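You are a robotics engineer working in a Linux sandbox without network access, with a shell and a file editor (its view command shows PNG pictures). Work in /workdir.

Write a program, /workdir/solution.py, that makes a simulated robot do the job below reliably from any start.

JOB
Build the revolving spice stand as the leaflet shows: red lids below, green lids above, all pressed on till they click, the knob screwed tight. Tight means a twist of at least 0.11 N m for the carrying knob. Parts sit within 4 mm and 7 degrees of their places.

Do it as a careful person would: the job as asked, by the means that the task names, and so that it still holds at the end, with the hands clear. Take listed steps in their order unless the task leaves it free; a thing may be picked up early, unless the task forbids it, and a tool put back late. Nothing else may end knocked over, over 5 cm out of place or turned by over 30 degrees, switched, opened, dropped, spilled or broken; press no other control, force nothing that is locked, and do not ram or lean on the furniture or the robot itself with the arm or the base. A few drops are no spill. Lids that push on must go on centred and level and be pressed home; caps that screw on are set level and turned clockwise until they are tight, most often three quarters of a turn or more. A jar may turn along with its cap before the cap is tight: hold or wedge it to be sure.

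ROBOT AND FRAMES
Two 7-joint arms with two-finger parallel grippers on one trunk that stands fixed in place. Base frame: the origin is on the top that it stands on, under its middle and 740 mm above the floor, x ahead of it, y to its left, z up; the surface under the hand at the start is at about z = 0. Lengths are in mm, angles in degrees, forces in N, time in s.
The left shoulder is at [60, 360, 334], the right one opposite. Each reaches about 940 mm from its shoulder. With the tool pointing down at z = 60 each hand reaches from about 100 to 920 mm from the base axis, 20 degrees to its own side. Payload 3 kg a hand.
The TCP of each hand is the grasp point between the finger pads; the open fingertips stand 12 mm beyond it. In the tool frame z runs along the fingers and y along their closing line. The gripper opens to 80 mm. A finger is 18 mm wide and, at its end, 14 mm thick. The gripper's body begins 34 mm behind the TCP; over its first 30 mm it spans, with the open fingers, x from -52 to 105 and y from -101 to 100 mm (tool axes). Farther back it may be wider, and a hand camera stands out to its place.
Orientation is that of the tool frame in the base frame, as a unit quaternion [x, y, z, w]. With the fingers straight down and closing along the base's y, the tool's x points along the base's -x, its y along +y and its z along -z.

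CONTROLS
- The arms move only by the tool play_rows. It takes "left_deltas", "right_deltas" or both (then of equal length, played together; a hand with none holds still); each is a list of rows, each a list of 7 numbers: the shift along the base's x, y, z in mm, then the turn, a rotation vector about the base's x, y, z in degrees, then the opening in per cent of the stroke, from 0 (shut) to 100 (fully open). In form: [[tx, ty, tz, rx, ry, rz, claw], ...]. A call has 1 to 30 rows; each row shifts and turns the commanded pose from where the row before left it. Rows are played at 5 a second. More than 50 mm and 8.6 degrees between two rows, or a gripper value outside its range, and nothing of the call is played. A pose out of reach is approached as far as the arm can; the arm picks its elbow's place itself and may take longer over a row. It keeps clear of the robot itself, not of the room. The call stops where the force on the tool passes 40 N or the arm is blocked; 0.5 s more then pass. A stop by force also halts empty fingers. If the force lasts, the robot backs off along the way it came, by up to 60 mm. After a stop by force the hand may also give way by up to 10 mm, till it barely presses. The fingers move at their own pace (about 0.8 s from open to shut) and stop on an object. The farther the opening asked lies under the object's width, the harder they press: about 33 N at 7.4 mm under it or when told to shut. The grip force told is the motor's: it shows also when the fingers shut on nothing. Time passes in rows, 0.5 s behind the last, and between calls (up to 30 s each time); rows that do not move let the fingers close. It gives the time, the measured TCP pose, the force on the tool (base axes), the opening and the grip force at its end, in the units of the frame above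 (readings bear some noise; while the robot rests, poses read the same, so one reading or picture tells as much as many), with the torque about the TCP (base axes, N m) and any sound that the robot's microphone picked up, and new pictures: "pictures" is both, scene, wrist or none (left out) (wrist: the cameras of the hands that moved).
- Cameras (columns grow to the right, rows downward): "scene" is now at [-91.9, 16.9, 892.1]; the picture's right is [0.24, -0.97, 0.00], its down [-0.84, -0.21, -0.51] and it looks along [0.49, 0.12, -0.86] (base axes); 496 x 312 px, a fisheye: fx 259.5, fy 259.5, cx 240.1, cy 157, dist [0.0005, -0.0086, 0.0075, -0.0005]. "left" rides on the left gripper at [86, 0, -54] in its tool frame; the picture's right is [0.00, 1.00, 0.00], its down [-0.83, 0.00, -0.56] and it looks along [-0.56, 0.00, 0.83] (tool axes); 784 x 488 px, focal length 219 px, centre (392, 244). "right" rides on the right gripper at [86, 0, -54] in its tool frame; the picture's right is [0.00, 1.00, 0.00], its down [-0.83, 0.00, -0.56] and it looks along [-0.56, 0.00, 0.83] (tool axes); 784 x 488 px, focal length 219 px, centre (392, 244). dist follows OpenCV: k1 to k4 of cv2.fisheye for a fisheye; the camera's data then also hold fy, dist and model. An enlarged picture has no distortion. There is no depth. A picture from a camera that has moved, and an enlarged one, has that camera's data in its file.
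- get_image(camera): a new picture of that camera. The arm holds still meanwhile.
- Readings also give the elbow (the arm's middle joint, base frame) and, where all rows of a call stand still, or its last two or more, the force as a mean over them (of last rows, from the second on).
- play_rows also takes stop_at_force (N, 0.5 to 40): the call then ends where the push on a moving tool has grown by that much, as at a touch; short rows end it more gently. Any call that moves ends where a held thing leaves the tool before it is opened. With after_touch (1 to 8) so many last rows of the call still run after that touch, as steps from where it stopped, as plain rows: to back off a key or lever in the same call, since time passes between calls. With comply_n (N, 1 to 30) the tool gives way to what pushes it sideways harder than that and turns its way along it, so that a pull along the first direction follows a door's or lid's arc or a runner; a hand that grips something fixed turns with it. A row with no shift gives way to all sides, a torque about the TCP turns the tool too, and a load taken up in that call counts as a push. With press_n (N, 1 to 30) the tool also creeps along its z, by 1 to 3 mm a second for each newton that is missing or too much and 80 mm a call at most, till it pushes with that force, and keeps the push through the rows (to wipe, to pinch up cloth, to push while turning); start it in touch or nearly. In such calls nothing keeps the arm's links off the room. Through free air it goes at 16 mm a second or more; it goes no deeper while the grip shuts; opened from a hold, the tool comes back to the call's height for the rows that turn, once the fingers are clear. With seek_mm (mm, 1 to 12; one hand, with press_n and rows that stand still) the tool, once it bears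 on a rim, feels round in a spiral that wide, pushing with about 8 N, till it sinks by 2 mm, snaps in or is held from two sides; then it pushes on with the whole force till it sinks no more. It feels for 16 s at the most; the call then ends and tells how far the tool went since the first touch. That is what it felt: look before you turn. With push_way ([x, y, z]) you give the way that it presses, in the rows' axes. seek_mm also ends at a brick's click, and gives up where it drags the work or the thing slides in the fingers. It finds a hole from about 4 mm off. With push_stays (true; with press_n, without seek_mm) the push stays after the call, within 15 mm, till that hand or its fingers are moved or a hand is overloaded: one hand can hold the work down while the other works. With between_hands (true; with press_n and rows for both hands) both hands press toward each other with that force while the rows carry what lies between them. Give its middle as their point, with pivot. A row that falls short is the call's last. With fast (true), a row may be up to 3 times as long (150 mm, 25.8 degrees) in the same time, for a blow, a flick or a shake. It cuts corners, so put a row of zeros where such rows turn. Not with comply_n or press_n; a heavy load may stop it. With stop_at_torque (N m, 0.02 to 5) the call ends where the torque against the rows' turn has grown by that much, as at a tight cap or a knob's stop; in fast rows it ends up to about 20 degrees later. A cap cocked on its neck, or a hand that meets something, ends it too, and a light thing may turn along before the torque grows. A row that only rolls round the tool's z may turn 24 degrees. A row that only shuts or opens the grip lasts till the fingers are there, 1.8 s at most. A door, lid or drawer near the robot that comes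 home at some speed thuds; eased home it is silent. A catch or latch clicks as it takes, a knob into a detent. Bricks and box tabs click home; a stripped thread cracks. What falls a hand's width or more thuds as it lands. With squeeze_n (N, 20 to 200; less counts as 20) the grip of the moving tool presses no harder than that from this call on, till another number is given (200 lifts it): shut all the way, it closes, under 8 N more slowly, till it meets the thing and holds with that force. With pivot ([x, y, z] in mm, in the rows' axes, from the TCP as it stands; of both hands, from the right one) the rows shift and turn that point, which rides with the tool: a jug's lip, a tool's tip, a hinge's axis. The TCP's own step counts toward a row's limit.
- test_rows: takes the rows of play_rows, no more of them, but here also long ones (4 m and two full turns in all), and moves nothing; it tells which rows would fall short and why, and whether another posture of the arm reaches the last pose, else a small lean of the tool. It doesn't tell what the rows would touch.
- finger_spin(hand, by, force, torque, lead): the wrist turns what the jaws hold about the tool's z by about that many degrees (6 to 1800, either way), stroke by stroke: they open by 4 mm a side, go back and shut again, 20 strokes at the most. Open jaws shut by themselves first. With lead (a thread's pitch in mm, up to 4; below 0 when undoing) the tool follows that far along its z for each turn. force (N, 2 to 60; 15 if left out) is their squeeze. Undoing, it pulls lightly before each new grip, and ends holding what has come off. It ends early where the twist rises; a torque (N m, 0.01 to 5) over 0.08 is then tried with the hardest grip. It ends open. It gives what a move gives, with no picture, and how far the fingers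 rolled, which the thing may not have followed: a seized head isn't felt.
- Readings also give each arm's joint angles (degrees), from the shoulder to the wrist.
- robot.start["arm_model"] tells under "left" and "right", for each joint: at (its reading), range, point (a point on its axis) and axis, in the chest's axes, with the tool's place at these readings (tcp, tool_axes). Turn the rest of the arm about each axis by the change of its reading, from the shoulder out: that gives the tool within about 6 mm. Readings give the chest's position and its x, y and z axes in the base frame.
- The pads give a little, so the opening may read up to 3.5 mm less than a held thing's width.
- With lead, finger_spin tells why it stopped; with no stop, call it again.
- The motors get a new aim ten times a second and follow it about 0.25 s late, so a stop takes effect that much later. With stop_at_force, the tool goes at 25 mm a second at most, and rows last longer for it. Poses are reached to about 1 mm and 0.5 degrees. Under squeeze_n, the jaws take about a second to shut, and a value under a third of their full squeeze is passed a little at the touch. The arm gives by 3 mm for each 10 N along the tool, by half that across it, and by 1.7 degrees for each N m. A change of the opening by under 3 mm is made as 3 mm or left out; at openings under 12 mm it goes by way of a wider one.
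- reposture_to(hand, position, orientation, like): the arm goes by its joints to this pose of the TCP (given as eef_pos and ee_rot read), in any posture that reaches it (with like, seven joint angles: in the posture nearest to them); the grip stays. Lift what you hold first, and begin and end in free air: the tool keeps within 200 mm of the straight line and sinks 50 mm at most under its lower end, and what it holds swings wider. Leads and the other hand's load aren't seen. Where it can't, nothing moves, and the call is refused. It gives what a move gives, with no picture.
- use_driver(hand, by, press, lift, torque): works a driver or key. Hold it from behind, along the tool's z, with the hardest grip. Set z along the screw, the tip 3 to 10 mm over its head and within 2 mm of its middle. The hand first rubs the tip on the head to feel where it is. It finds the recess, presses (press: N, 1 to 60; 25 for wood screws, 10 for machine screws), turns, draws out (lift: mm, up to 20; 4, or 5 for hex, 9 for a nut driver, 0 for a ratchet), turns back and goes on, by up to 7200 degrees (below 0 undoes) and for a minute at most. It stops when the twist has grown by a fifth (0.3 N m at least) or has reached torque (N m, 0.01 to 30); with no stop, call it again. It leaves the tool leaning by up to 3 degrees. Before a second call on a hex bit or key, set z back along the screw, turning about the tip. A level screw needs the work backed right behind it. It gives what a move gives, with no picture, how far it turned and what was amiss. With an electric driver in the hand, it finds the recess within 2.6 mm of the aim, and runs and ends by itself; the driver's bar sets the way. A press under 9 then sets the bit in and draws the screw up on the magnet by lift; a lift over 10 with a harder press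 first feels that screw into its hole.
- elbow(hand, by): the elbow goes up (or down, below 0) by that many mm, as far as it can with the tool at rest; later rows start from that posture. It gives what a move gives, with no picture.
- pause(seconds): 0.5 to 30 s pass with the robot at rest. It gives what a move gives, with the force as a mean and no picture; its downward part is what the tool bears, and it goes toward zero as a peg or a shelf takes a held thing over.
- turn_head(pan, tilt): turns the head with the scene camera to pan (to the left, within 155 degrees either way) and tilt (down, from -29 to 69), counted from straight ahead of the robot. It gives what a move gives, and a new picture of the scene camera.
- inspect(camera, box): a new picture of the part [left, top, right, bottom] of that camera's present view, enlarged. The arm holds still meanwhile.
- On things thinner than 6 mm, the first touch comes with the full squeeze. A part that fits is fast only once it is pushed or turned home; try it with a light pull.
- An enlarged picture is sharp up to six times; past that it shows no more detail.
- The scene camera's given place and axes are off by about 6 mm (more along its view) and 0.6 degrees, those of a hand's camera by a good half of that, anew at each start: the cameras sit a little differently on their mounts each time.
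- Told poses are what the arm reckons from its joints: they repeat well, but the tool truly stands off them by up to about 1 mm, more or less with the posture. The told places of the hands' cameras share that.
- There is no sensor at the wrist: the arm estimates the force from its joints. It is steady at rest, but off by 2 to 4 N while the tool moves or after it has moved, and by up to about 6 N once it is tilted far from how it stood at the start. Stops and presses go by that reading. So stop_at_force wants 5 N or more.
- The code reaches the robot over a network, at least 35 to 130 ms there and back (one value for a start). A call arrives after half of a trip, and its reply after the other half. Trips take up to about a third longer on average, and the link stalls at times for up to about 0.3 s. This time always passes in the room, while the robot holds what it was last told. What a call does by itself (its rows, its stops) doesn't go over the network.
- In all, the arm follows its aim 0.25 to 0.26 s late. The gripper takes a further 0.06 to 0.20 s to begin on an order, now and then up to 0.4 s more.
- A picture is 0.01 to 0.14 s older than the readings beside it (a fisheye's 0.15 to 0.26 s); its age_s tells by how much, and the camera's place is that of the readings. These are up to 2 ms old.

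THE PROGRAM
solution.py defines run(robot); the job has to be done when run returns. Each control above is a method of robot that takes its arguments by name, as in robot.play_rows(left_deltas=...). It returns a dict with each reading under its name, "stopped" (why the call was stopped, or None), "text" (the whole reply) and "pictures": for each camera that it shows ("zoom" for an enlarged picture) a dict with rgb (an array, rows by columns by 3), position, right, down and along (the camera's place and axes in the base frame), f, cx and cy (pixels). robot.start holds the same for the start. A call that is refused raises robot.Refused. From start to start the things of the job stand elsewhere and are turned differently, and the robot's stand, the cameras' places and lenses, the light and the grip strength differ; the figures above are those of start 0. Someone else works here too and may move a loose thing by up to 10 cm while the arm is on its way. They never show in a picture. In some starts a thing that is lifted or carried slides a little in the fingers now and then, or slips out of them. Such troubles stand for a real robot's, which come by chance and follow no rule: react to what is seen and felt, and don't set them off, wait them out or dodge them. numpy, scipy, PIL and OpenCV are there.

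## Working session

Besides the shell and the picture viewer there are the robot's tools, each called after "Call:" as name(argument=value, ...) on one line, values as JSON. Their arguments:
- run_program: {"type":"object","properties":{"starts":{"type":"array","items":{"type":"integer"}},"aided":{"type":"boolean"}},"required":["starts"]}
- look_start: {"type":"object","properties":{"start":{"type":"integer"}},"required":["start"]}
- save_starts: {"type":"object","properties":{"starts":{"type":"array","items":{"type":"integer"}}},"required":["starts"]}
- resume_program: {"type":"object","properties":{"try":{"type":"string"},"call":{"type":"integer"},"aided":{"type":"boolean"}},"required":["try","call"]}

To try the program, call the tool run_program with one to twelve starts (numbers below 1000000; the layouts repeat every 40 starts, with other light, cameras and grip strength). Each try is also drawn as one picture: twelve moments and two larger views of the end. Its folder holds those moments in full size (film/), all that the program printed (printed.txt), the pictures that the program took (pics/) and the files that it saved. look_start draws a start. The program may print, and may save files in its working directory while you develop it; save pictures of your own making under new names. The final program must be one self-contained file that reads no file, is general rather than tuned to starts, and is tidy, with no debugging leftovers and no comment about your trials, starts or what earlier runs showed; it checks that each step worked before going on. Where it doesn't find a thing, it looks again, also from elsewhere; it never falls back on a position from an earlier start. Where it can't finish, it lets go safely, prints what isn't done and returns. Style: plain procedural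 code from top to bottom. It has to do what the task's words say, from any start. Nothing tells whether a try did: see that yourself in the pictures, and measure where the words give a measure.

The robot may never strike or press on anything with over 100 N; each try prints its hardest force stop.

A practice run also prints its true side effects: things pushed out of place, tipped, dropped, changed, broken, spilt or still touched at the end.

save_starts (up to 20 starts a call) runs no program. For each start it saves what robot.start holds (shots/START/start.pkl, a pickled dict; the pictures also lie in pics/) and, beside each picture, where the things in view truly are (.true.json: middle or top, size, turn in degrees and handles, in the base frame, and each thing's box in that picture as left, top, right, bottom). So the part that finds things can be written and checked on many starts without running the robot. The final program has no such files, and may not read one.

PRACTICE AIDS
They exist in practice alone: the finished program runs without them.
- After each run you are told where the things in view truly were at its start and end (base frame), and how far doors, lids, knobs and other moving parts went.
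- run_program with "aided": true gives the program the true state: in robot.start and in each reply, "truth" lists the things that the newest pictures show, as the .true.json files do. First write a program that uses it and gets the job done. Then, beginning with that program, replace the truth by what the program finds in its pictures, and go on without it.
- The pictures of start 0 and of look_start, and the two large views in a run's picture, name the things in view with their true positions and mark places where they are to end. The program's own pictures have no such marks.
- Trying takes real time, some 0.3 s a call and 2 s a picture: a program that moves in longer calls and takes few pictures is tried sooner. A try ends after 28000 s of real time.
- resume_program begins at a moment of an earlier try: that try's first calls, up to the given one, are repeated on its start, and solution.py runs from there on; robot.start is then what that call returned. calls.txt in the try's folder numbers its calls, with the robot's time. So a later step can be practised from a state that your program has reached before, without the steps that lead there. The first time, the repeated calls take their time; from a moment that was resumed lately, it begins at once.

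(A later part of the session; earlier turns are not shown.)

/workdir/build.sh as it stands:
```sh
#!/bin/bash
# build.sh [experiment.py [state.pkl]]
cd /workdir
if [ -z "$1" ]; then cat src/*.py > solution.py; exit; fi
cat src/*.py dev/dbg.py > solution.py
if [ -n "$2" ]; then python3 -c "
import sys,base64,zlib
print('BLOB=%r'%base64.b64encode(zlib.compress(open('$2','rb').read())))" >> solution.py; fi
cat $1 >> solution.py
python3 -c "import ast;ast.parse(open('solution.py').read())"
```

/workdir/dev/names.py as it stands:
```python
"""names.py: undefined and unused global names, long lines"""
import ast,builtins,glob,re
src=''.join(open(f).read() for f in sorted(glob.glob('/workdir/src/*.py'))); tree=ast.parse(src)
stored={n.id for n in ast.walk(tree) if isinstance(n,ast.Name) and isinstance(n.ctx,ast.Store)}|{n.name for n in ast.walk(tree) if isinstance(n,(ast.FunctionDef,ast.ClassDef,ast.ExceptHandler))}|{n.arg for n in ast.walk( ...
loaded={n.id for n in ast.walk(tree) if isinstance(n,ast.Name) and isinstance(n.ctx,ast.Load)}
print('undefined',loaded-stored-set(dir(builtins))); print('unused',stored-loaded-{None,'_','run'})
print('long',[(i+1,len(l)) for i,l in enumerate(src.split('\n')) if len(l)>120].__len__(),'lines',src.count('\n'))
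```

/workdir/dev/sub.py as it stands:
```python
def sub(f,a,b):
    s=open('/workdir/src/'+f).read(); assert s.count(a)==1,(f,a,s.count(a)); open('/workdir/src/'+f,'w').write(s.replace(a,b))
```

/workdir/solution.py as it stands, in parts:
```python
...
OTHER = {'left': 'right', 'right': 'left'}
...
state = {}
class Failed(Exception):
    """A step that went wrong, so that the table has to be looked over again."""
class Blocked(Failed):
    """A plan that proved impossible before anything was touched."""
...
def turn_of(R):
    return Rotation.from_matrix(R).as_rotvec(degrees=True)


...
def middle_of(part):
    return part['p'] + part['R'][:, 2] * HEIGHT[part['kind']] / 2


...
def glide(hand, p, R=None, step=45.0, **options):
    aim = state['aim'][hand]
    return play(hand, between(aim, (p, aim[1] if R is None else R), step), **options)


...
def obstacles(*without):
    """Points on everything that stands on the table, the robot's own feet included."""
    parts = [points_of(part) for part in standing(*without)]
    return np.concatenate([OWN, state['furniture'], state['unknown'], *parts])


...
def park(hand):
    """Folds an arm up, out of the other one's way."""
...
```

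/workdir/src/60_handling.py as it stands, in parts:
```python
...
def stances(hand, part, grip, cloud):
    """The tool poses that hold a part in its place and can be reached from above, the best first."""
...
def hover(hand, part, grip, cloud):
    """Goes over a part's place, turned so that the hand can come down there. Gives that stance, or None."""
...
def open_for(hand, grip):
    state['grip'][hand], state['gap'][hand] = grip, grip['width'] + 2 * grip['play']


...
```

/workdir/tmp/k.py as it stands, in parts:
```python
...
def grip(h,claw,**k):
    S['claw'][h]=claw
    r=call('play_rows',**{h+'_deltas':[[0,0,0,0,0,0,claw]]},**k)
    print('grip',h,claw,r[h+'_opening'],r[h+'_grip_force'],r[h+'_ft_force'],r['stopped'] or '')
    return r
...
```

```bash
cd /workdir; cat src/60_handling.py
```

```text
# ------------------------------------------------------ taking and carrying

TILTS = (0, 15, -15, 30, -30, 38, 46, 54, 65)
SLANTS = (-45, 70, 62, -52, 82, 89, -86, -65, 115, 135, -110)
THREADED = ('carousel', 'spacer', 'knob')
MIDDLE = np.array([400.0, 0.0, 0.0])
MEETING = np.array([500.0, 0.0, 400.0])

# Where the fingers take a part: its width there, their height on it, and how far
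# they stay off its axis when it lies.
GRIP = {'knob': (31.5, 69, 1.3), 'jar': (44, 46, 4), 'spacer': (24, 67, 6.5),
        'red lid': (45.6, 16.5, 5), 'green lid': (45.6, 16.5, 5)}
BY_ENDS = {'jar': 13, 'spacer': 6}


def grip_at(x, z, yaw, tilt, width, play=8.0):
    """The tool's pose in a part's frame, the width that it grips, and how much wider it opens on each side."""
    return {'p': np.array([x, 0, z]), 'R': pointing(yaw, tilt), 'tilt': tilt, 'width': width, 'play': play}


def grip_by_ends(kind, tilt, roll):
    """A grip along the axis of a lying part."""
    R = about(2, tilt) @ about(1, 90) @ about(2, roll)
    return {'p': HEIGHT[kind] / 2 * UP - BY_ENDS[kind] * R[:, 2], 'R': R,
            'tilt': 95 + abs(tilt + 1) + roll / 180, 'width': HEIGHT[kind], 'play': (STROKE - HEIGHT[kind]) / 2}


def grips(part, goal):
    """The ways to hold a part that is to go to a goal, the better ones first."""
    kind = part['kind']
    tilts = TILTS if 'tier' not in goal else TILTS[:1 if kind == 'knob' else 3 if kind in THREADED else 5]
    if kind == 'carousel' and goal.get('tier') == 0:
        return [grip_at(CUP_CIRCLE, 17.3 + abs(tilt) / 8, yaw, tilt, 2 * CUP_OUTSIDE, 4)
                for tilt in tilts for yaw in (180 + 35, 180 - 35)]
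    if kind == 'carousel':
        return [grip_at(0, 24, 45, tilt, 2 * HUB, 5) for tilt in tilts]
    width, z, off = GRIP[kind]
    if attitude(part) == LYING:
        z = min(z, HEIGHT[kind] - 12) if kind in THREADED else z
        found = [grip_at(-off, z, 180 * (tilt > 0), tilt, width) for tilt in SLANTS]
        return found + [grip_by_ends(kind, *way) for way in product((0, 30, -30), (90, -90)) if kind in BY_ENDS]
    found = [grip_at(0, z, 0, tilt, width) for tilt in tilts]
    if kind.endswith('lid'):
        lowest = [max(1.7 + level(abs(tilt)) @ [12, 9, 0], 4 + level(tilt) @ [-42, 52, 0]) for tilt in tilts]
        found = [grip_at(0, z, 0, tilt, width) for z, tilt in zip(lowest, tilts) if z < 22]
    if attitude(part) == INVERTED:
        over = about(0, 180)
        return [{**grip, 'p': HEIGHT[kind] * UP + over @ grip['p'], 'R': over @ grip['R']} for grip in found]
    return found


def alike(part):
    """The turns about its axis that leave a part as good as it was."""
    if part['kind'] == 'carousel' and part.get('tier') != 0:
        return range(0, 360, 90)
    return (0, 12, -12) if attitude(part) == LYING and 'fallen' not in part else range(0, 360, 15)


def clear_height(part):
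    """How far over its place a part is held while the hand looks."""
    if 'tier' not in part:
        return 75.0
    if part['kind'] in THREADED:
        return ROD_TOP + 30 - part['p'][2]
    return 85.0 if part['kind'] == 'jar' else 60.0


def stances(hand, part, grip, cloud):
    """The tool poses that hold a part in its place and can be reached from above, the best first."""
    found = []
    gap, over = grip['width'] + 2 * grip['play'], clear_height(part)
    close_by = cloud[(abs(cloud - part['p'])[:, :2] < 260).all(1)]
    for turn in alike(part):
        frame = part['R'] @ about(2, turn)
        p, R = part['p'] + frame @ grip['p'], frame @ grip['R']
        tips = p[2] + 12 * R[2, 2] - 9 * abs(R[2, 0]) - (gap / 2 + 14) * abs(R[2, 1])
        drop = np.clip(max(3 - p[2] - (HAND_CORNERS @ R[2]).min(), -tips), 0, part.get('may drop', 0))
        upward = 'tier' in part or lean(-R[:, 2]) < 35
        way = -R[:, 2] if 'fallen' in part else UP if upward else unit(0.3 * UP - R[:, 2])
        p, top = p + drop * UP, p + over * way
        if part['kind'] == 'spacer' and 'tier' in part:
            p[2] = ROD_TOP - 29
        ends = [posture(hand, end, R) for end in (p, top)] if R[2, 2] < 0 and tips + drop > -4 else [None]
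        if any(q is None for q in ends) or abs(ends[0] - ends[1]).max() > 70:
            continue
        room = 20
        for at in np.linspace(p, top, int(over / 30) + 2):
            room = min(room, hand_gap(at, R, gap, close_by)) if room > 2 else room
        if room > 2:
            room = min(room, *(arm_gap(hand, q, cloud) - 3 - 22 * ramp(abs(q[5]), 35, 10) for q in ends))
        if room > 2:
            spare = min(np.minimum(q - JOINT_RANGE[:, 0], JOINT_RANGE[:, 1] - q).min() for q in ends)
            merit = 4 * np.log(room) + 0.15 * min(spare, 30) - 0.01 * abs(ends[0][6] + 45) - 0.5 * drop
            merit += min(tips + drop, 0) - 10 * abs(R[2, 1])
            found.append({'p': p, 'R': R, 'over': top, 'way': way, 'drop': drop, 'merit': merit})
    return sorted(found, key=lambda stance: -stance['merit'])


def barred(hand, part, grip):
    """Whether the robot has already found no way to this grip."""
    return any((hand, grip['tilt']) == (other, tilt) and apart(middle_of(part), spot) < 15
               for other, tilt, spot in state['no way'])


def best_plan(parts, goal):
    """The best way to bring one of the parts to a goal with one hand, or None."""
    best = {'merit': -np.inf}
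    everything, puts = obstacles(), {}
    for rank in range(len(SLANTS) + 6):
        for part in parts:
            for grip in grips(part, goal)[rank:rank + 1]:
                for hand in SIDE:
                    key = hand, rank, attitude(part)
                    if key not in puts:
                        puts[key] = stances(hand, goal, grip, everything)
                    awkward = abs(grip['tilt']) * (1 if attitude(part) == INVERTED else 0.25)
                    merit = puts[key][0]['merit'] - awkward if puts[key] else -np.inf
                    hopeless = merit + 15.5 <= best['merit'] or barred(hand, part, grip)
                    takes = [] if hopeless else stances(hand, part, grip, obstacles(part))
                    if takes and merit + takes[0]['merit'] > best['merit']:
                        best = {'hand': hand, 'part': part, 'grip': grip, 'merit': merit + takes[0]['merit']}
        if best['merit'] > 21 and rank % 2 == 0:
            break
    return best if 'hand' in best else None


def hover(hand, part, grip, cloud):
    """Goes over a part's place, turned so that the hand can come down there. Gives that stance, or None."""
    for stance in stances(hand, part, grip, cloud)[:6]:
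        if travel(hand, stance['over'], stance['R'], [(stance['p'], stance['R'])]):
            state['way'][hand] = stance['way']
            return stance
    return None


def locate(hand, part):
    """Fits a loose part anew from where the hand is."""
    how = attitude(part)
    angles = range(-45, 45, 3) if part['kind'] == 'carousel' else range(-9, 10, 3) if how == LYING else [0]
    guesses = swung(part, angles, pivot=middle_of(part))
    picture = picture_of(hand, part, 15)
    seen = fit(picture, part, ON_TABLE, 12, guesses)
    if seen['match'] < 0.4:
        raise Failed(f"the {part['kind']} is not where it was")
    part.update(right_way(picture, {**seen, 'R': seen['R'] if len(guesses) > 1 else part['R']}))
    if attitude(part) != how:
        raise Blocked(f"the {part['kind']} is the other way up")


def refine(hand, part):
    """Sharpens the pose of a fallen part, if its edges show well enough."""
    picture = picture_of(hand, part, 15)
    guesses = [guess for one in swung(part, (0, -6, 6), part['R'][:, 0], middle_of(part))
               for guess in swung(one, (0, -6, 6), part['R'][:, 1], middle_of(part))]
    seen = fit(picture, part, ANYHOW, 5, guesses)
    if seen['match'] > 0.65:
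        part.update(right_way(picture, seen))


def check_still(hand, part, in_full_view):
    """Makes sure that a part has stayed where the hand is going."""
    seen = inspect_part(hand, part, ON_TABLE, 8)
    shifted = apart(middle_of(seen), middle_of(part)) > 5.5
    if (shifted or seen['match'] < 0.25) if in_full_view else (shifted and seen['match'] > 0.5):
        raise Failed(f"the {part['kind']} has moved")


def lower(hand, by, force):
    """Goes down that far or until it touches, then eases off."""
    rise(hand, -by, 5, may_stop=True, stop_at_force=force)
    pressing = pose(hand)[0][2] - state['aim'][hand][0][2]
    if pressing > 2.5:
        rise(hand, pressing, may_stop=True)


def open_for(hand, grip):
    state['grip'][hand], state['gap'][hand] = grip, grip['width'] + 2 * grip['play']


def close_on(hand, part):
    jaws(hand, 0)
    if not -5 < opening(hand) - state['grip'][hand]['width'] < 2:
        raise Failed(f"the fingers did not close on the {part['kind']}")
    take_up(hand, part)


def pick(hand, part, grip):
    """Grips a part and lifts it."""
    park(OTHER[hand])
    open_for(hand, grip)
    takes = []
    for _ in range(3):
        stance = None if takes else hover(hand, part, grip, obstacles(part))
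        if stance:
            (refine if 'fallen' in part else locate)(hand, part)
            takes = [take for take in stances(hand, part, grip, obstacles(part))
                     if np.linalg.norm(turn_of(take['R'] @ stance['R'].T)) < 12]
    if not takes:
        state['no way'].append((hand, grip['tilt'], middle_of(part)))
        raise Blocked(f"the {hand} hand finds no way to the {part['kind']}")
    take = takes[0]
    glide(hand, take['p'] + 45 * take['way'], take['R'])
    check_still(hand, part, in_full_view='fallen' not in part)
    glide(hand, take['p'], step=15, may_stop=True, stop_at_force=9)
    if np.linalg.norm(pose(hand)[0] - take['p']) > 8:
        state['no way'].append((hand, grip['tilt'], middle_of(part)))
        raise Failed(f"the fingers met something at the {part['kind']}")
    check_still(hand, part, in_full_view=False)
    close_on(hand, part)
    state['loose'] = [other for other in state['loose'] if other is not part]
    rise(hand, 10)
    glide(hand, take['over'], step=20)


def check_load(hand):
    """Looks how the part really sits in the fingers, unless it points at the camera, which hides its tilt."""
    p, R = pose(hand)
    load = carried(hand)
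    if abs(unit(p + R @ MOUNT - middle_of(load)) @ load['R'][:, 2]) > 0.96:
        return
    picture = picture_of(hand, load, 13)
    best = fit(picture, load, IN_HAND, 0.3, frame=R)
    spun = swung(load, range(-12, 13, 2) if load['kind'] == 'carousel' else [0], load['R'][:, 2], p)
    for search, tipped, enough in ((6, 4, 0.45), (12, 24, 0.55)):
        guesses = [guess for one in spun for guess in swung(one, range(-tipped, tipped + 1, 2), R[:, 1], p)]
        seen = fit(picture, load, IN_HAND, search, guesses, R)
        best = seen if seen['match'] > max(best['match'] + 0.08, enough) else best
    if best['match'] > 0.45:
        take_up(hand, best)


def check_grip(hand):
    """Makes sure that the part has not slid too far in the fingers to be fitted."""
    check_load(hand)
    load, grip = state['load'][hand], state['grip'][hand]
    aside = abs(np.linalg.norm((load['p'] @ load['R'])[:2]) - grip['p'][0])
    tipped = lean(grip['R'] @ load['R'][:, 2])
    if max(1.6 * aside, tipped) > (4 if load['kind'] == 'knob' else 10):
        raise Failed(f"the {load['kind']} has slid in the fingers")


def line_up(hand, p, axis=UP, step=20.0):
    """Sets the held part's axis and brings the middle of its underside to p."""
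    load, R = state['load'][hand], state['aim'][hand][1]
    R = turned(np.degrees(np.cross(R @ load['R'][:, 2], axis))) @ R
    glide(hand, p - R @ load['p'], R, step)


def let_go(hand, by=75.0):
    """Opens the fingers and draws the hand back the way it came."""
    state['load'][hand] = None
    jaws(hand, state['grip'][hand]['width'] + 2 * state['grip'][hand]['play'])
    glide(hand, state['aim'][hand][0] + by * state['way'][hand], step=20)


def handy(part, cloud):
    """Whether a part can be taken from straight above."""
    return any(stances(hand, part, grips(part, part)[0], cloud) for hand in SIDE)


def free_places(part):
    """Places on the table with room all round a part, the handiest first. A lying part is to stand if it can."""
    spots = GRID[74:215:8, 100:515:8].reshape(-1, 3)
    cloud = obstacles(part)
    room = np.minimum(cKDTree(cloud[:, :2]).query(spots[:, :2])[0], wall_gaps(spots) - 60)
    merit = np.minimum(room, 110) - 0.1 * np.linalg.norm(spots - MIDDLE, axis=1)
    chosen = []
    for i in np.argsort(-merit):
        if room[i] > RADIUS[part['kind']] + 20 and all(apart(spots[i], c) > 70 for c in chosen + [part['p']]):
            chosen.append(spots[i])
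    chosen = sorted(chosen[:12], key=lambda spot: not handy(resting(part['kind'], spot), cloud))
    ways = [(STANDING, 0), (INVERTED, 0)] + [(LYING, yaw) for yaw in range(0, 360, 60)]
    ways = [way for way in ways if 'fallen' in part or way[0] in (attitude(part), attitude(part) // 2 * 2)]
    return [{**resting(part['kind'], spot, *way), 'may drop': 16} for way in ways for spot in chosen[:8]]


def put_down(hand, places):
    """Sets the held part on the first of the places that the hand can reach and that proves to be empty."""
    early_touches = 0
    for place in places:
        stance = hover(hand, place, state['grip'][hand], obstacles())
        if not stance:
            continue
        check_load(hand)
        line_up(hand, place['p'] + (stance['drop'] + 30) * UP, place['R'][:, 2])
        lower(hand, 30 if stance['drop'] else 32, 6)
        if height_of(hand) < place['p'][2] + stance['drop'] + 6 or early_touches == 2:
            let_go(hand)
            state['loose'].append({**place, 'may drop': 0, 'moved': True})
            return
        early_touches += 1
        rise(hand, 45, 20)
    raise Failed(f'the {hand} hand finds no place to put its load down')


def turn_over(hand):
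    """Passes a part that is held on its head to the other hand, which sets it down the right way up."""
    other, across = OTHER[hand], level(-90.0 * SIDE[hand])
    upright = resting(state['load'][hand]['kind'], MEETING * [1, 1, 0])
    grip = grips(upright, upright)[0]
    if not travel(hand, MEETING, np.stack([UP, np.cross(across, UP), across], 1)):
        raise Failed(f'the {hand} hand finds no way to the {other} one')
    state['way'].update({hand: -across, other: across})
    check_load(hand)
    part = carried(hand)
    p = part['p'] + grip['p'][2] * part['R'][:, 2]
    R = np.stack([level(180.0), np.cross(level(180.0), across), -across], 1)
    open_for(other, grip)
    if not travel(other, p + 70 * across, R, [(p, R)]):
        raise Failed(f'the {other} hand finds no way to the {hand} one')
    glide(other, p, step=15, stop_at_force=9)
    close_on(other, part)
    let_go(hand, 70)
    park(hand)
    put_down(other, free_places(upright))


def can_grip(part, cloud):
    return any(stances(hand, part, grip, cloud) for grip in grips(part, part) for hand in SIDE)


def move_aside(part):
    """Sets a part in a free place, rightly up if it can. Tells whether it did."""
    places = free_places(part) if can_grip(part, obstacles(part)) else []
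    for i, place in enumerate(places):
        plan = best_plan([part], place)
        if plan:
            pick(plan['hand'], part, plan['grip'])
            if attitude(part) == INVERTED and plan['grip']['tilt'] == 0:
                turn_over(plan['hand'])
            else:
                put_down(plan['hand'], places[i:])
            return True
    return False


def hemmed_in(part):
    """Whether the stand will have grown into the way of the hands by the time that a part is due."""
    if 'hemmed in' not in part:
        height = 103 if part['kind'] in ('carousel', 'red lid', 'spacer') else 203
        stand = state['axis'] + np.concatenate([column(84, 0, height), column(10, 0, ROD_TOP)])
        under_it = apart(middle_of(part), state['axis']) < 85 + RADIUS[part['kind']]
        part['hemmed in'] = under_it or not can_grip(part, np.concatenate([OWN, state['furniture'], stand]))
    return part['hemmed in']
```

```bash
cd /workdir; cat src/65_fallen.py src/70_steps.py
```

```text
# ------------------------------------------------------------ fallen parts

ANY_HEIGHT = {'jar': (14, 30, 46), 'spacer': (8, 35, 62), 'knob': (66,), 'red lid': (9,), 'green lid': (9,)}


def covered(picture, part):
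    """The pixels that a part takes up."""
    mask = np.zeros(picture['log'].shape[:2], np.uint8)
    for piece in PIECES[part['kind']]:
        pixels = project(picture, part['p'] + column(*piece) @ part['R'].T)
        cv2.fillConvexPoly(mask, cv2.convexHull(np.rint(np.clip(pixels, -3000, 3000)).astype(np.int32)), 1)
    return mask > 0


def unexplained(picture, kind):
    """An image: 1 where a kind's colour shows for no known reason, -1 where it does not, 0 where that is hidden."""
    image, front = picture['shades'].copy(), np.isnan(picture['shades'][..., 0])
    for other in sorted(standing(), key=lambda other: -other['p'][2]):
        mask = covered(picture, other) & ~front
        front |= mask
        flat = other['kind'] in ('foot', 'carousel') and mask.any()
        image[mask] = (image[mask] - np.median(image[mask], 0)) * [2.2, 1, 2.2] if flat else np.nan
    red, light, blue = np.moveaxis(image, -1, 0)
    sign = {'red lid': ramp(red, 0.25, 0.5), 'green lid': ramp(-red, 0.15, 0.35), 'jar': ramp(blue, 0.02, 0.09),
            'knob': ramp(blue, 0.1, 0.22) * ramp(-light, 0.05, 0.3), 'spacer': ramp(light, 0.2, 0.7)}[kind]
    return cv2.GaussianBlur(np.nan_to_num(2 * sign - 1).astype(np.float32), (0, 0), 0.6)


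def skin(kind):
    """Points spread over a part's surface, about its middle, with normals as long as their share of it."""
    found, ring = [], level(np.arange(0, 360, 20.0))
    for (r0, z0), (r1, z1) in zip(PROFILE[kind], PROFILE[kind][1:]):
        n = int(np.hypot(r1 - r0, z1 - z0) / 6) + 1
        for r, z in np.linspace((r0, z0), (r1, z1), 2 * n + 1)[1::2]:
            found.append([r * ring + (z - HEIGHT[kind] / 2) * UP, ((z1 - z0) * ring - (r1 - r0) * UP) * r / n])
    points, normals = np.concatenate(found, 1)
    return points, normals / np.linalg.norm(normals, axis=1).sum()


def likeliest(pictures, kind, base):
    """The pose on or beside a base in which a part best fills the unexplained patches of its colour."""
    images = [unexplained(picture, kind) for picture in pictures]
    points, normals = skin(kind)
    chance = np.random.default_rng(state['surveys'])
    middles = base['p'] + chance.uniform([-120, -120, 0], [120, 120, 105], (6000, 3))
    axes = unit(chance.normal(size=(6000, 3)))
    for step in (12, 9, 7, 5, 4, 3, 2, 1.5, 1, 0.7, 0):
        lowest = RADIUS[kind] * np.hypot(*axes.T[:2]) + HEIGHT[kind] / 2 * abs(axes[:, 2])
        off = np.hypot(*(middles - base['p']).T[:2])
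        floor, ceiling = np.where(off < 70, base['p'][2] + 3, -1), np.where(off < 85, base['p'][2] + 80, 12)
        middles[:, 2] = lowest + np.clip(middles[:, 2] - lowest, floor, ceiling)
        across = unit(np.cross(UP, axes))
        frames = np.stack([np.cross(across, axes), across, axes], 1)
        score = 0
        for picture, image in zip(pictures, images):
            shown = abs((frames @ unit(picture['eye'] - middles)[..., None])[..., 0] @ normals.T)
            filled = np.nan_to_num(sample(image, project(picture, middles[:, None] + points @ frames)))
            score += 2 * (shown * filled).sum(1) / len(pictures) - (off > 125)
        best = np.argsort(-score)[:80].repeat(20)
        middles = middles[best] + step * chance.normal(size=(len(best), 3))
        axes = unit(axes[best] + step / 30 * chance.normal(size=(len(best), 3)))
    p = middles[0] - axes[0] * HEIGHT[kind] / 2
    return {'kind': kind, 'p': p, 'R': frames[best[0]].T, 'match': score.max(), 'fallen': True}


def views_round(base):
    """Pictures of the foot or a carousel from four sides."""
    pictures = []
    for x, y in ((-40, 0), (60, 130), (170, 0), (60, -130)):
        hand = overlook(base['p'] + [x, y, -70])
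        if hand:
            if base.get('tier') is not None and not pictures:
                sight_stand(hand)
            picture = corrected(hand, call('get_image', camera=hand)['pictures'][hand])
            pictures.append({**picture, 'shades': shades(picture)})
    return pictures


def find_fallen():
    """Seeks a part that the table does not show, since it lies on or against the stand or a loose carousel."""
    missing = [kind for kind in ANY_HEIGHT if number_of(kind) < COUNT[kind]]
    bases = [top_of_stand()] + [part for part in state['loose'] if part['kind'] == 'carousel']
    for base in bases if missing else ():
        pictures = views_round(base)
        for kind in missing if len(pictures) > 1 else ():
            part = likeliest(pictures, kind, base)
            if part['match'] < 0.12 or cdist([middle_of(part)], state['furniture']).min(initial=99) < 20:
                continue
            state['loose'].append(part)
            state['unknown'] = state['unknown'][cdist(state['unknown'][:, :2], [middle_of(part)[:2]])[:, 0] > 50]
            hand = overlook(middle_of(part) - 70 * UP)
            if hand:
                refine(hand, part)
            return


def any_grips(kind):
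    """All ways to hold a part, however it lies, that leave it clear of the palm."""
    body = points_of({'kind': kind, 'p': np.zeros(3), 'R': np.eye(3)})
    found = [grip_at(0, z, 0, tilt, GRIP[kind][0], play)
             for z, tilt, play in product(ANY_HEIGHT.get(kind, ()), range(-180, 180, 15), (7, 3))]
    found = [{**grip, 'p': grip['p'] - RADIUS[kind] / 4 * grip['R'][:, 2]} for grip in found]
    found += [grip_by_ends(kind, 0, roll) for roll in (90, -90) if kind in BY_ENDS]
    return [grip for grip in found if box_gap((body - grip['p']) @ grip['R'], HAND) > 3]


def any_takes(part, cloud):
    """The hands and grips that can take an awkward part, the best first."""
    takes = [(stance['merit'] + 1.5 * grip['play'] - 0.05 * lean(-stance['R'][:, 2]), hand, grip)
             for grip, hand in product(any_grips(part['kind']), SIDE) if not barred(hand, part, grip)
             for stance in stances(hand, {**part, 'fallen': True}, grip, cloud)[:1]]
    return [take[1:] for take in sorted(takes, key=lambda take: -take[0])]


def rescue(part):
    """Takes an awkward part by any grip and sets it in a free place. Tells whether it did."""
    cloud = obstacles(part)
    takes = any_takes(part, cloud)[:20]
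    everywhere = free_places({**part, 'fallen': True}) if takes else []
    for hand, grip in takes:
        places = [place for place in everywhere if stances(hand, place, grip, cloud)]
        if places:
            part['fallen'] = True
            pick(hand, part, grip)
            put_down(hand, places)
            return True
    return False


def ways_out(part, cloud):
    """Level shifts by which a part can slide into the open, the best first."""
    tree, body = cKDTree(cloud), points_of(part)
    found = []
    for far, way in product((90, 45), level(np.arange(0, 360, 20.0))):
        rooms = [tree.query(body + step * way)[0].min() for step in np.linspace(0, far, 7)]
        opens_out = min(rooms[1:]) > min(rooms[0] - 1, 8) and rooms[-1] > min(rooms[0] + 10, 60)
        if opens_out and wall_gaps(body + far * way).min() > 20:
            off_middle = apart(middle_of(part) + far * way, MIDDLE)
            found.append((min(rooms[-1], 70) + 50 * abs(way @ part['R'][:, 2]) - 0.2 * off_middle, far * way))
    return [shift for _, shift in sorted(found, key=lambda one: -one[0])]


def drag(part):
    """Presses the shut fingertips on a part that cannot be gripped and draws it out. Tells whether it did."""
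    cloud, body = obstacles(part), points_of(part)
    top = body[body[:, 2] > body[:, 2].max() - 2]
    freest = top[np.minimum(cKDTree(cloud).query(top)[0], wall_gaps(top)).argmax()]
    spot = {'kind': part['kind'], 'p': 0.35 * freest + 0.65 * top.mean(0), 'R': np.eye(3)}
    tips = [{**grip_at(0, 0, 0, tilt, 0, 1), 'p': pointing(0, tilt) @ [9 * np.sign(tilt), 0, -12]}
            for tilt in TILTS]
    touches = [(hand, grip) for grip, hand in product(tips, SIDE) if stances(hand, spot, grip, cloud)]
    for (hand, grip), shift in product(touches, ways_out(part, cloud)[:6] if body[:, 2].min() < 10 else ()):
        passed = np.concatenate([cloud, cloud - shift / 2, cloud - shift])
        if not stances(hand, spot, grip, passed):
            continue
        park(OTHER[hand])
        open_for(hand, grip)
        stance = hover(hand, spot, grip, passed)
        if stance:
            glide(hand, stance['p'] + 5 * UP, step=15, may_stop=True, stop_at_force=9)
            lower(hand, 20, 6)
            p, R = state['aim'][hand]
            play(hand, [(p, R)] * 5 + between((p, R), (p + shift, R), 6), may_stop=True, press_n=8, push_way=[0, 0, -1])
            rise(hand, 15)
            return True
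    return False


def take_jar_off(fallen):
    """Takes the nearest open jar off the stand if such jars keep the hands from a fallen part. Tells whether it did."""
    built, loose, tier = state['built'], state['loose'], top_of_stand()['tier']
    lidded = [part['cup'] for part in built if part['kind'].endswith('lid') and part['tier'] == tier]
    jars = [part for part in built if name_of(part)[:2] == ('jar', tier) and part['cup'] not in lidded]
    jars.sort(key=lambda jar: apart(jar['p'], middle_of(fallen)))
    for jar in jars if jars and any_takes(fallen, obstacles(fallen, *jars)) else ():
        part = {'kind': 'jar', 'p': jar['p'], 'R': jar['R']}
        state['built'], state['loose'] = [other for other in built if other is not jar], loose + [part]
        if move_aside(part):
            return True
    state['built'], state['loose'] = built, loose
    return False


def make_way(wanted):
    """Rights or moves one of the wanted parts so that it can be gripped, or else one of their neighbours."""
    def distance(part):
        return min((apart(middle_of(part), middle_of(other)) - RADIUS[part['kind']] for other in crowded), default=999)

    if any(move_aside(part) for part in wanted):
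        return
    crowded = [part for part in wanted if can_grip(part, obstacles(*state['loose']))]
    neighbours = [part for part in sorted(state['loose'], key=distance) if distance(part) < 150 and 'moved' not in part]
    if any(move_aside(part) for part in neighbours) or any(rescue(part) for part in wanted):
        return
    kind = wanted[0]['kind']
    raise Failed(f'a {kind} had to be drawn out' if any(drag(part) for part in wanted) else f'no {kind} is in reach')


# -------------------------------------------------------- building the stand

ORDER = (('carousel', 0), ('jar', 0), ('red lid', 0), ('spacer', 0),
         ('carousel', 1), ('jar', 1), ('green lid', 1), ('knob', 1))
TWIST, PITCH = 0.17, 1.25


def place_of(kind, tier, cup=None):
    """Where a part belongs on the stand as that stands now."""
    R = about(2, state['yaw'][tier])
    p = state['axis'] + (SEAT[kind] + TIER * tier) * UP + (0 if cup is None else R @ CUPS[cup])
    return {'kind': kind, 'tier': tier, 'cup': cup, 'p': p, 'R': R}


def name_of(place):
    return place['kind'], place['tier'], place['cup']


def renewed(place):
    return place_of(*name_of(place))


def open_places():
    """The places that are still empty, step by step of the leaflet."""
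    filled = {name_of(part) for part in state['built']}
    steps = [[place_of(kind, tier, cup) for cup in ([None] if kind in THREADED else range(4))
              if (kind, tier, cup) not in filled] for kind, tier in ORDER]
    return [places for places in steps if places]


def sight_stand(hand):
    """Fits the stand anew by its highest carousel, or by its foot."""
    part = top_of_stand()
    bare = part['kind'] == 'foot'
    guesses = swung(part, [0] if bare else range(-42, 45, 3))
    seen = inspect_part(hand, part, ON_TABLE if bare else ON_STAND, 10, guesses)
    for search in (30, 105):
        if seen['match'] < 0.5:
            wider = inspect_part(hand, part, ON_TABLE if bare else ON_STAND, search, guesses)
            seen = max(seen, wider, key=lambda one: one['match'])
    if seen['match'] < 0.35:
        raise Failed('the stand is not where it was')
    state['axis'] = seen['p'] * [1, 1, 0]
    if not bare:
        state['yaw'][part['tier']:] = bearing(seen['R'][:, 0])
    state['built'] = [renewed(other) for other in state['built']]
    if apart(seen['p'], part['p']) > 20:
        raise Failed('the stand has been moved')


def sight_rod(hand):
    """Brings the camera over the stand, clear of the held part, and gives the rod's axis."""
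    p, R = state['aim'][hand]
    load = state['load'][hand]
    clear = max(72, load['p'][0] + RADIUS[load['kind']] + 25)
    travel(hand, p + (state['axis'] - p - R @ [clear, 0, MOUNT[2]]) * [1, 1, 0] + 10 * UP, R)
    sight_stand(hand)
    rod = inspect_part(hand, {'kind': 'rod', 'p': state['axis'], 'R': np.eye(3)}, (3, 3, 0.3, 0.001, 0.001, 0.001), 3)
    axis = rod['p'] * [1, 1, 0] if rod['match'] > 0.6 else state['axis']
    if not travel(hand, p, R):
        raise Failed(f'the {hand} hand finds no way back to the rod')
    return axis


def thread(hand):
    """Brings the bore of the held part over the end of the rod, and gives the rod's axis."""
    for _ in range(3):
        axis = sight_rod(hand)
        check_grip(hand)
        inward = (pose(hand)[0] - carried(hand)['p']) * [1, 1, 0] / CUP_CIRCLE
        line_up(hand, axis + 0.5 * inward + (ROD_TOP + 4) * UP, unit(UP - 0.008 * inward))
        lower(hand, 13, 8)
        check_load(hand)
        if height_of(hand) < ROD_TOP - 3 and apart(carried(hand)['p'], axis) < 4:
            return axis
        rise(hand, 40, 20)
    raise Failed(f"the {carried(hand)['kind']} does not go onto the rod")


def slide_on(hand, goal):
    """Lowers a carousel or the spacer down the rod, as far as the rod's end lets the hand go."""
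    axis = thread(hand)
    depth = goal['p'][2] - 1
    if apart(pose(hand)[0], goal['p']) < 20:
        depth = max(depth, height_of(hand) - pose(hand)[0][2] + ROD_TOP - 29)
    for _ in range(3):
        lower(hand, height_of(hand) - depth, 9)
        if height_of(hand) < depth + 6:
            break
        check_load(hand)
        line_up(hand, axis + (height_of(hand) + 1) * UP)
    if goal['kind'] == 'carousel':
        state['yaw'][goal['tier']:] = bearing(carried(hand)['R'][:, 0])
    let_go(hand, goal['p'][2] + clear_height(goal) - height_of(hand))


def seat_jar(hand, goal):
    for _ in range(3):
        sight_stand(hand)
        check_grip(hand)
        seat = renewed(goal)['p']
        line_up(hand, seat + 84 * UP)
        lower(hand, 86, 6)
        if height_of(hand) < seat[2] + 4:
            return let_go(hand, 85)
        rise(hand, seat[2] + 85 - height_of(hand), 20)
    raise Failed('the jar does not go into its cup')


def press(hand, seat):
    """Presses a lid down in rising steps, while it is near its seat, until it snaps."""
    snaps = state['snaps']
    for force in (6, 12, 20, 27, 33):
        lower(hand, height_of(hand) - seat + 14, force)
        if state['snaps'] > snaps or abs(height_of(hand) - seat) > 5:
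            return


def press_lid(hand, goal):
    snaps = state['snaps']
    for tried in range(3):
        sight_stand(hand)
        jar = inspect_part(hand, place_of('jar', goal['tier'], goal['cup']), ON_STAND, 5)
        came_along = tried and (jar['match'] < 0.35 or state['snaps'] > snaps)
        if came_along:
            lower(hand, 62, 6)
            return let_go(hand, 60)
        if jar['match'] < 0.35:
            state['built'] = [part for part in state['built'] if name_of(part) != name_of(jar)]
            state['pending'] = jar
            raise Failed('a jar is not in its cup')
        check_grip(hand)
        line_up(hand, jar['p'] + 73 * jar['R'][:, 2], jar['R'][:, 2])
        press(hand, goal['p'][2])
        if state['snaps'] > snaps:
            return let_go(hand, 60)
        rise(hand, goal['p'][2] + 60 - height_of(hand), 20)
    raise Failed(f"the {goal['kind']} did not click")


def tighten(hand):
    """Spins the knob between the fingers until it twice stops them with its twist."""
    state['load'][hand] = None
    stops = 0
    for by in (1800, 360, 360, 360, 180, 180):
        reply = call('finger_spin', hand=hand, by=90 if stops else by, force=15, torque=TWIST, lead=PITCH)
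        state['aim'][hand] = pose(hand)
        stops = stops + 1 if 'twist' in (reply['stopped'] or '') else 0
        if stops > 1 and reply['fingers rolled'] < 20:
            return let_go(hand, 60)
    raise Failed('the knob does not get tight')


def screw_on(hand, goal):
    thread(hand)
    tighten(hand)


def find_at(hand, goal, search=7):
    """Fits the part that belongs in a place."""
    guesses = {'carousel': swung(goal, range(-42, 45, 3)), 'knob': lifted(goal, range(0, 10, 3))}.get(goal['kind'])
    return inspect_part(hand, goal, UNBOUND, search, guesses)


def look_again(hand, goal):
    """Fits the stand anew, unless the part in question would cover it, and then that part."""
    if goal['kind'] != 'carousel':
        sight_stand(hand)
    return find_at(hand, renewed(goal), 10)


def sits(seen, goal):
    """Whether a part is seen in its place. A jar has play in its cup; a carousel shows where the stand is."""
    aside, high = {'jar': (5.3, 3.5), 'carousel': (14, 8)}.get(goal['kind'], (3.8, 2))
    miss = seen['p'] - goal['p']
    return seen['match'] > 0.4 and np.linalg.norm(miss) < aside and abs(miss[2]) < high and lean(seen['R'][:, 2]) < 5


def confirm(hand, goal):
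    """Counts a part as built if the camera sees it in its place."""
    if not sits(find_at(hand, renewed(goal)), renewed(goal)) and not sits(look_again(hand, goal), renewed(goal)):
        raise Failed(f"the {goal['kind']} is not seen in its place")
    state['built'].append(renewed(goal))
    state['pending'] = None


def mount(hand, goal):
    """Brings the held part to its place and fixes it there."""
    kind = goal['kind']
    if not hover(hand, goal, state['grip'][hand], obstacles()):
        return put_down(hand, free_places(carried(hand)))
    state['pending'] = goal
    {'carousel': slide_on, 'spacer': slide_on, 'jar': seat_jar, 'knob': screw_on}.get(kind, press_lid)(hand, goal)
    confirm(hand, goal)


def add_part(places):
    """Fills one of the places, or makes way for that."""
    kind = places[0]['kind']
    parts = [part for part in state['loose'] if part['kind'] == kind]
    if not parts:
        raise Failed(f'no {kind} is to be seen')
    for part in state['loose']:
        if 'fallen' in part and (rescue(part) or drag(part) or take_jar_off(part)):
            raise Failed(f"things were moved for a fallen {part['kind']}")
        if len(state['built']) < 16 and hemmed_in(part) and move_aside(part):
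            return
    for goal in places:
        plan = best_plan([part for part in parts if attitude(part) == STANDING], goal)
        if plan:
            pick(plan['hand'], plan['part'], plan['grip'])
            return mount(plan['hand'], goal)
    make_way(parts)


def review(goal):
    """Looks whether a part has been left at the place where a trouble arose, and finishes it."""
    kind, grip = goal['kind'], grips(goal, goal)[0]
    for hand in sorted(SIDE, key=lambda hand: apart(shoulder(hand), goal['p']), reverse=state['surveys'] % 2 == 1):
        park(OTHER[hand])
        open_for(hand, grip)
        stance = hover(hand, goal, grip, obstacles())
        if stance:
            break
    else:
        return
    seen = look_again(hand, goal)
    goal = renewed(goal)
    centred = seen['match'] > 0.45 and apart(seen['p'], goal['p']) < 5 and lean(seen['R'][:, 2]) < 6
    if centred and (kind == 'knob' or kind.endswith('lid') and seen['p'][2] < goal['p'][2] + 7):
        glide(hand, seen['p'] + (grip['p'][2] + 40) * UP)
        lower(hand, 40, 9)
        if kind == 'knob':
            tighten(hand)
        else:
            close_on(hand, seen)
            press(hand, goal['p'][2])
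            let_go(hand, 60)
        confirm(hand, goal)
    elif sits(seen, goal):
        confirm(hand, goal)
    state['pending'] = None
```

```bash
cd /workdir; cat src/80_begin.py; cat dev/none.py; cat dev/dbg.py | head -80
```

```text
# --------------------------------------------------------------- the whole

def begin(robot):
    state.update({
        'robot': robot, 'now': dict(robot.start), 'loose': [], 'built': [], 'pending': None, 'no way': [],
        'axis': np.zeros(3), 'yaw': np.zeros(2), 'walls': (900, -700, 800),
        'furniture': np.zeros((0, 3)), 'unknown': np.zeros((0, 3)),
        'surveys': 0, 'snaps': 0, 'calibrated': [], 'camera fix': {hand: np.zeros(6) for hand in SIDE},
        'focal': {hand: robot.start['pictures'][hand]['f'] for hand in SIDE},
        'gap': dict.fromkeys(SIDE, STROKE), 'way': dict.fromkeys(SIDE, UP),
        'grip': dict.fromkeys(SIDE), 'load': dict.fromkeys(SIDE)})
    state['aim'] = {hand: pose(hand) for hand in SIDE}


def free_hands():
    """Sets down what the hands hold and draws them up."""
    for hand in sorted(SIDE, key=lambda hand: bool(state['load'][hand])):
        if state['load'][hand]:
            park(OTHER[hand])
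            rise(hand, max(0, 100 - pose(hand)[0][2]), 20, may_stop=True)
            put_down(hand, free_places(carried(hand)))
        elif state['grip'][hand] and pose(hand)[0][2] < 300:
            let_go(hand)
        state['grip'][hand] = None
        upright = posture(hand, *pose(hand))
        if upright is not None and abs(joints(hand) - upright)[2] > 8:
            reposture(hand, *pose(hand), upright)


def look_over():
    """Finds out where everything is and how far the stand is built."""
    shots = survey()
    if len(state['calibrated']) < 2:
        take_stock(shots, ['carousel'])
    for hand in reversed(SIDE):
        if hand not in state['calibrated']:
            calibrate(hand)
    take_stock(shots, COUNT)
    if state['pending']:
        review(renewed(state['pending']))
    find_fallen()


def build():
    """Looks the table over and goes on with the stand until it is whole."""
    free_hands()
    look_over()
    for _ in range(60):
        if not open_places():
            return
        try:
            add_part(open_places()[0])
        except Blocked as trouble:
            print(f'Planning anew: {trouble}.')
    raise Failed('the work does not get on')


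def run(robot):
    begin(robot)
    setbacks = []
    while setbacks.count(len(state['built'])) < 8:
        try:
            build()
            break
        except (Failed, robot.Refused) as trouble:
            print(f'Looking again: {trouble}.')
            setbacks.append(len(state['built']))
    try:
        free_hands()
        for hand in sorted(SIDE, key=lambda hand: pose(hand)[0][2]):
            park(hand)
    except (Failed, robot.Refused) as trouble:
        print(f'The hands are not clear: {trouble}.')
    missing = [place['kind'] for places in open_places() for place in places]
    print('Not done: ' + ', '.join(missing) + '.' if missing else 'The stand is built and its knob is tight.')

# ---- development only
import pickle as _pk, time as _tm, os as _os
np.set_printoptions(linewidth=220,suppress=True,precision=2)
_n={'call':0,'fit':0}
def log(*a):
    with open('trace.txt','a') as f: print('[%d t=%.0f]'%(_n['call'],state['now'].get('t',0) if 'now' in state else 0),*a,file=f)
_call=call
def call(control,**k):
    _n['call']+=1
    try: r=_call(control,**k)
    except Exception as e:
        log('REFUSED',control,e); raise
    extra=[l for l in r['text'].split('\n') if not l.startswith(('stops so far','hardest press','left_','right_','chest','head','t:','every row','left joints','right joints')) and 'times; it has' not in l and l.strip()]
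    opts={a:b for a,b in k.items() if not a.endswith('deltas') and a not in('like','orientation','position','box','camera','hand')}
    h=k.get('hand') or ('left' if 'left_deltas' in k else 'right')
    if control not in('inspect','get_image') and (extra or opts or r.get('stopped')):
        log(control,h,opts,'p',r.get(h+'_eef_pos'),'F',r.get(h+'_ft_force'),'T',r.get(h+'_ft_torque'),'open',r.get(h+'_opening'),'|',' / '.join(extra)[:420])
    return r
_fit=fit
def fit(picture,part,freedom,search,turns=None,frame=np.eye(3)):
    s=_fit(picture,part,freedom,search,turns,frame); _n['fit']+=1
    im=np.clip((np.exp(picture['log'])-8),0,255); im=np.clip(im*(130/im.mean()),0,255).astype(np.uint8)[...,::-1].copy()
    for u,v in outline(picture,part['kind'],s['p'],s['R'])[1][::2]:
        if abs(u)<3000 and abs(v)<3000: cv2.circle(im,(int(u*16),int(v*16)),16,(255,0,255),-1,cv2.LINE_AA,4)
    im=im[::-1,::-1].copy(); cv2.putText(im,'%d %s %.2f'%(_n['fit'],part['kind'],s['match']),(5,25),0,.8,(0,255,255),2)
    cv2.imwrite('fit_%03d.jpg'%_n['fit'],im,[1,85])
    _pk.dump(({**picture,'log':None,'rgb':cv2.imencode('.png',np.rint(np.exp(picture['log'])-8).astype(np.uint8))[1]},{k:v for k,v in part.items() if k in('kind','p','R')},freedom,search,turns,frame),open('fit_%03d.pkl'%_n['fit'],'wb'))
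    log('fit',_n['fit'],part['kind'],'match %.2f'%s['match'],'p',s['p'],'moved',(s['p']-part['p'])@frame,'turn',turn_of(s['R']@part['R'].T)@frame)
    return s
_read=read_table
def read_table(pictures,*a):
    _pk.dump(([{**p,'log':None,'rgb':cv2.imencode('.png',np.rint(np.exp(p['log'])-8).astype(np.uint8))[1]} for p in pictures],[{k:v for k,v in b.items() if k in('kind','p','R')} for b in state['built']]),open('survey_%d.pkl'%state['surveys'],'wb'))
    return _read(pictures,*a)
_stock=take_stock
def take_stock(shots,kinds):
    state['quiet']=True
    _stock(shots,kinds); state['quiet']=len(kinds)<2
    log('survey',len(shots),'walls',np.array(state['walls']),'axis',state['axis'][:2],'n',len(state['loose'])+len(state['built']),'; '.join('%s %d %d%s %.2f'%(p['kind'][:3],*p['p'][:2],' LI'[attitude(p)].strip(),p['match']) for p in state['loose'] if attitude(p) or p['match']<.7))
def save_state(name):
    keep={k:v for k,v in state.items() if k not in('robot','now','views')}
    keep['_now']={k:v for k,v in state['now'].items() if k.startswith(('left_','right_'))}
    for p in keep['loose']+keep['built']+[l for l in keep['load'].values() if l]: p.pop('picture',None)
    _pk.dump((keep,_n),open(name+'.pkl','wb')); log('SAVED',name)
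def load_state(robot,blob):
    import base64,zlib
    keep,n=_pk.loads(zlib.decompress(base64.b64decode(blob))); keep.pop('_now',0); state.update({'snaps':0,**keep},robot=robot,now=dict(robot.start)); _n.update(n)
def _failed(self,*a):
    Exception.__init__(self,*a); log('FAILED',*a); save_state('failed_%d'%_n['call'])
Failed.__init__=_failed
_pick=pick
def pick(hand,part,grip):
    log('PICK',part['kind'],hand,part['p'],'tilt',grip['tilt'],'cpu %.0f'%_tm.process_time()); return _pick(hand,part,grip)
_lower=lower
def lower(hand,by,*a):
    r=_lower(hand,by,*a); c=carried(hand)
    if c: log('LOWER',c['kind'],'by %.0f'%by,a,'rel',c['p']-state['axis'],'lag %.1f'%(pose(hand)[0][2]-state['aim'][hand][0][2]))
    return r
_said=set()
_call2=call
def call(control,**k):
    r=_call2(control,**k)
    _n['truth']=r.get('truth') or _n.get('truth')
    for t in r.get('truth') or []:
        if state.get('quiet',True) or not any(w in t['name'] for w in('jar','spacer','foot','knob')): continue
        c=np.array(t['centre']); mine=state['loose']+state['built']+[x for x in map(carried,SIDE) if x]+([renewed(state['pending'])] if state['pending'] else [])
        d=min(np.linalg.norm(m['p']+m['R'][:,2]*(81 if m['kind']=='foot' else HEIGHT[m['kind']]/2)-c) for m in mine)
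        key=(t['name'],*np.round(c/10))
        if (d>12 or (t.get('tilt',0)>10 and 'knob' not in t['name'] and c[2]<40)) and key not in _said:
            _said.add(key); log('TRUTH unmatched',t['name'],c,'tilt',t.get('tilt'),'d %.0f'%d,'hands',pose('left')[0].round(),pose('right')[0].round())
    return r
_confirm=confirm
def confirm(hand,goal):
    _confirm(hand,goal); log('BUILT',goal['kind'],goal['tier'],goal['cup']); save_state('s%d'%_n['call'])
_likeliest=likeliest
def likeliest(pictures,kind,base):
    f=_likeliest(pictures,kind,base)
    _pk.dump(([{**p,'log':None,'shades':None,'rgb':cv2.imencode('.png',np.rint(np.exp(p['log'])-8).astype(np.uint8))[1]} for p in pictures],base,kind,state['built'],state['loose'],_n.get('truth'),f),open('stray_%04d.pkl'%_n['call'],'wb'))
    log('SEARCH',kind,'on',base['kind'],base['p'].round(),len(pictures),'->',vs_truth(f)); return f
def vs_truth(f):
    m=middle_of(f); ts=[t for t in _n.get('truth') or [] if f['kind'].split()[-1] in t['name'] and not(f['kind']=='jar' and 'lid' in t['name'])]
```

```bash
cd /workdir; cp -r src src_bak9; cat > dev/e.py <<'EOF'
from sub import sub
import inspect
print(inspect.getsource(sub))
EOF
cd dev; python3 e.py
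```

```text
def sub(f,a,b):
    s=open('/workdir/src/'+f).read(); assert s.count(a)==1,(f,a,s.count(a)); open('/workdir/src/'+f,'w').write(s.replace(a,b))
```

```bash
cd /workdir/dev; cat > e.py <<'EOF'
from sub import sub
sub('60_handling.py','''def barred(hand, part, grip):
    """Whether the robot has already found no way to this grip."""
''','''def bar(hand, part, grip):
    state['no way'].append((hand, grip['tilt'], middle_of(part)))


def barred(hand, part, grip):
    """Whether the robot has already found no way to this grip."""
''')
sub('60_handling.py','''def pick(hand, part, grip):
    """Grips a part and lifts it."""
    park(OTHER[hand])
    open_for(hand, grip)
    takes = []
    for _ in range(3):
        stance = None if takes else hover(hand, part, grip, obstacles(part))
        if stance:
            (refine if 'fallen' in part else locate)(hand, part)
            takes = [take for take in stances(hand, part, grip, obstacles(part))
                     if np.linalg.norm(turn_of(take['R'] @ stance['R'].T)) < 12]
    if not takes:
        state['no way'].append((hand, grip['tilt'], middle_of(part)))
        raise Blocked(f"the {hand} hand finds no way to the {part['kind']}")
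    take = takes[0]
    glide(''','''def approach(hand, part, grip):
    """Goes over a part, looks where it is, and gives the stance in which to take it."""
    for _ in range(3):
        try:
            stance = hover(hand, part, grip, obstacles(part))
        except Failed:
            bar(hand, part, grip)
            raise
        if stance:
            (refine if 'fallen' in part else locate)(hand, part)
            for take in stances(hand, part, grip, obstacles(part)):
                if np.linalg.norm(turn_of(take['R'] @ stance['R'].T)) < 12:
                    return take
    bar(hand, part, grip)
    raise Blocked(f"the {hand} hand finds no way to the {part['kind']}")


def pick(hand, part, grip):
    """Grips a part and lifts it."""
    park(OTHER[hand])
    open_for(hand, grip)
    take = approach(hand, part, grip)
    glide(''')
sub('60_handling.py','''        state['no way'].append((hand, grip['tilt'], middle_of(part)))
        raise Failed(f"the fingers met''','''        bar(hand, part, grip)
        raise Failed(f"the fingers met''')
s=open('/workdir/src/40_vision.py').read().rstrip('\n')+'\n'
open('/workdir/src/40_vision.py','w').write(s)
EOF
python3 e.py; cd ..; head -c 20 src/50_survey.py | od -c | head -2; ./build.sh; python3 - <<'EOF'
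import re
s=open('/workdir/solution.py').read()
print([s[:m.start()].count('\n') for m in re.finditer(r'\n{4,}',s)], [ (s[:m.start()].count('\n')) for m in re.finditer(r'[^\n]\n\n?(def |class |# ---)',s)])
print(max(map(len,s.split('\n'))), s.count('\n'))
EOF
python3 dev/names.py; grep -n "bar\b" solution.py | head
```

```text
0000000  \n  \n   #       -   -   -   -   -   -   -   -   -   -   -   -
0000020   -   -   -   -
[] [88, 150, 193, 1762]
120 1837
undefined set()
unused set()
long 0 lines 1837
1062:def bar(hand, part, grip):
1160:            bar(hand, part, grip)
1167:    bar(hand, part, grip)
1180:        bar(hand, part, grip)
```

```bash
cd /workdir; for n in 88 150 193 1762; do sed -n "$((n)),$((n+4))p" solution.py; echo ------; done; ls runs | tail -3
```

```text
# ---------------------------------------------------------------- geometry

def unit(v):
    return v / np.maximum(np.linalg.norm(v, axis=-1, keepdims=True), 1e-9)
------

# -------------------------------------------------------------- kinematics

def shoulder(hand):
    return np.array([60.0, 360.0 * SIDE[hand], 334.0])
------

# ------------------------------------------------------------- robot calls

def call(control, **arguments):
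    reply = getattr(state['robot'], control)(**arguments)
------

# --------------------------------------------------------------- the whole

def begin(robot):
    state.update({
------
h_2_1.pkl
h_6_0.pkl
h_7_1.pkl
```

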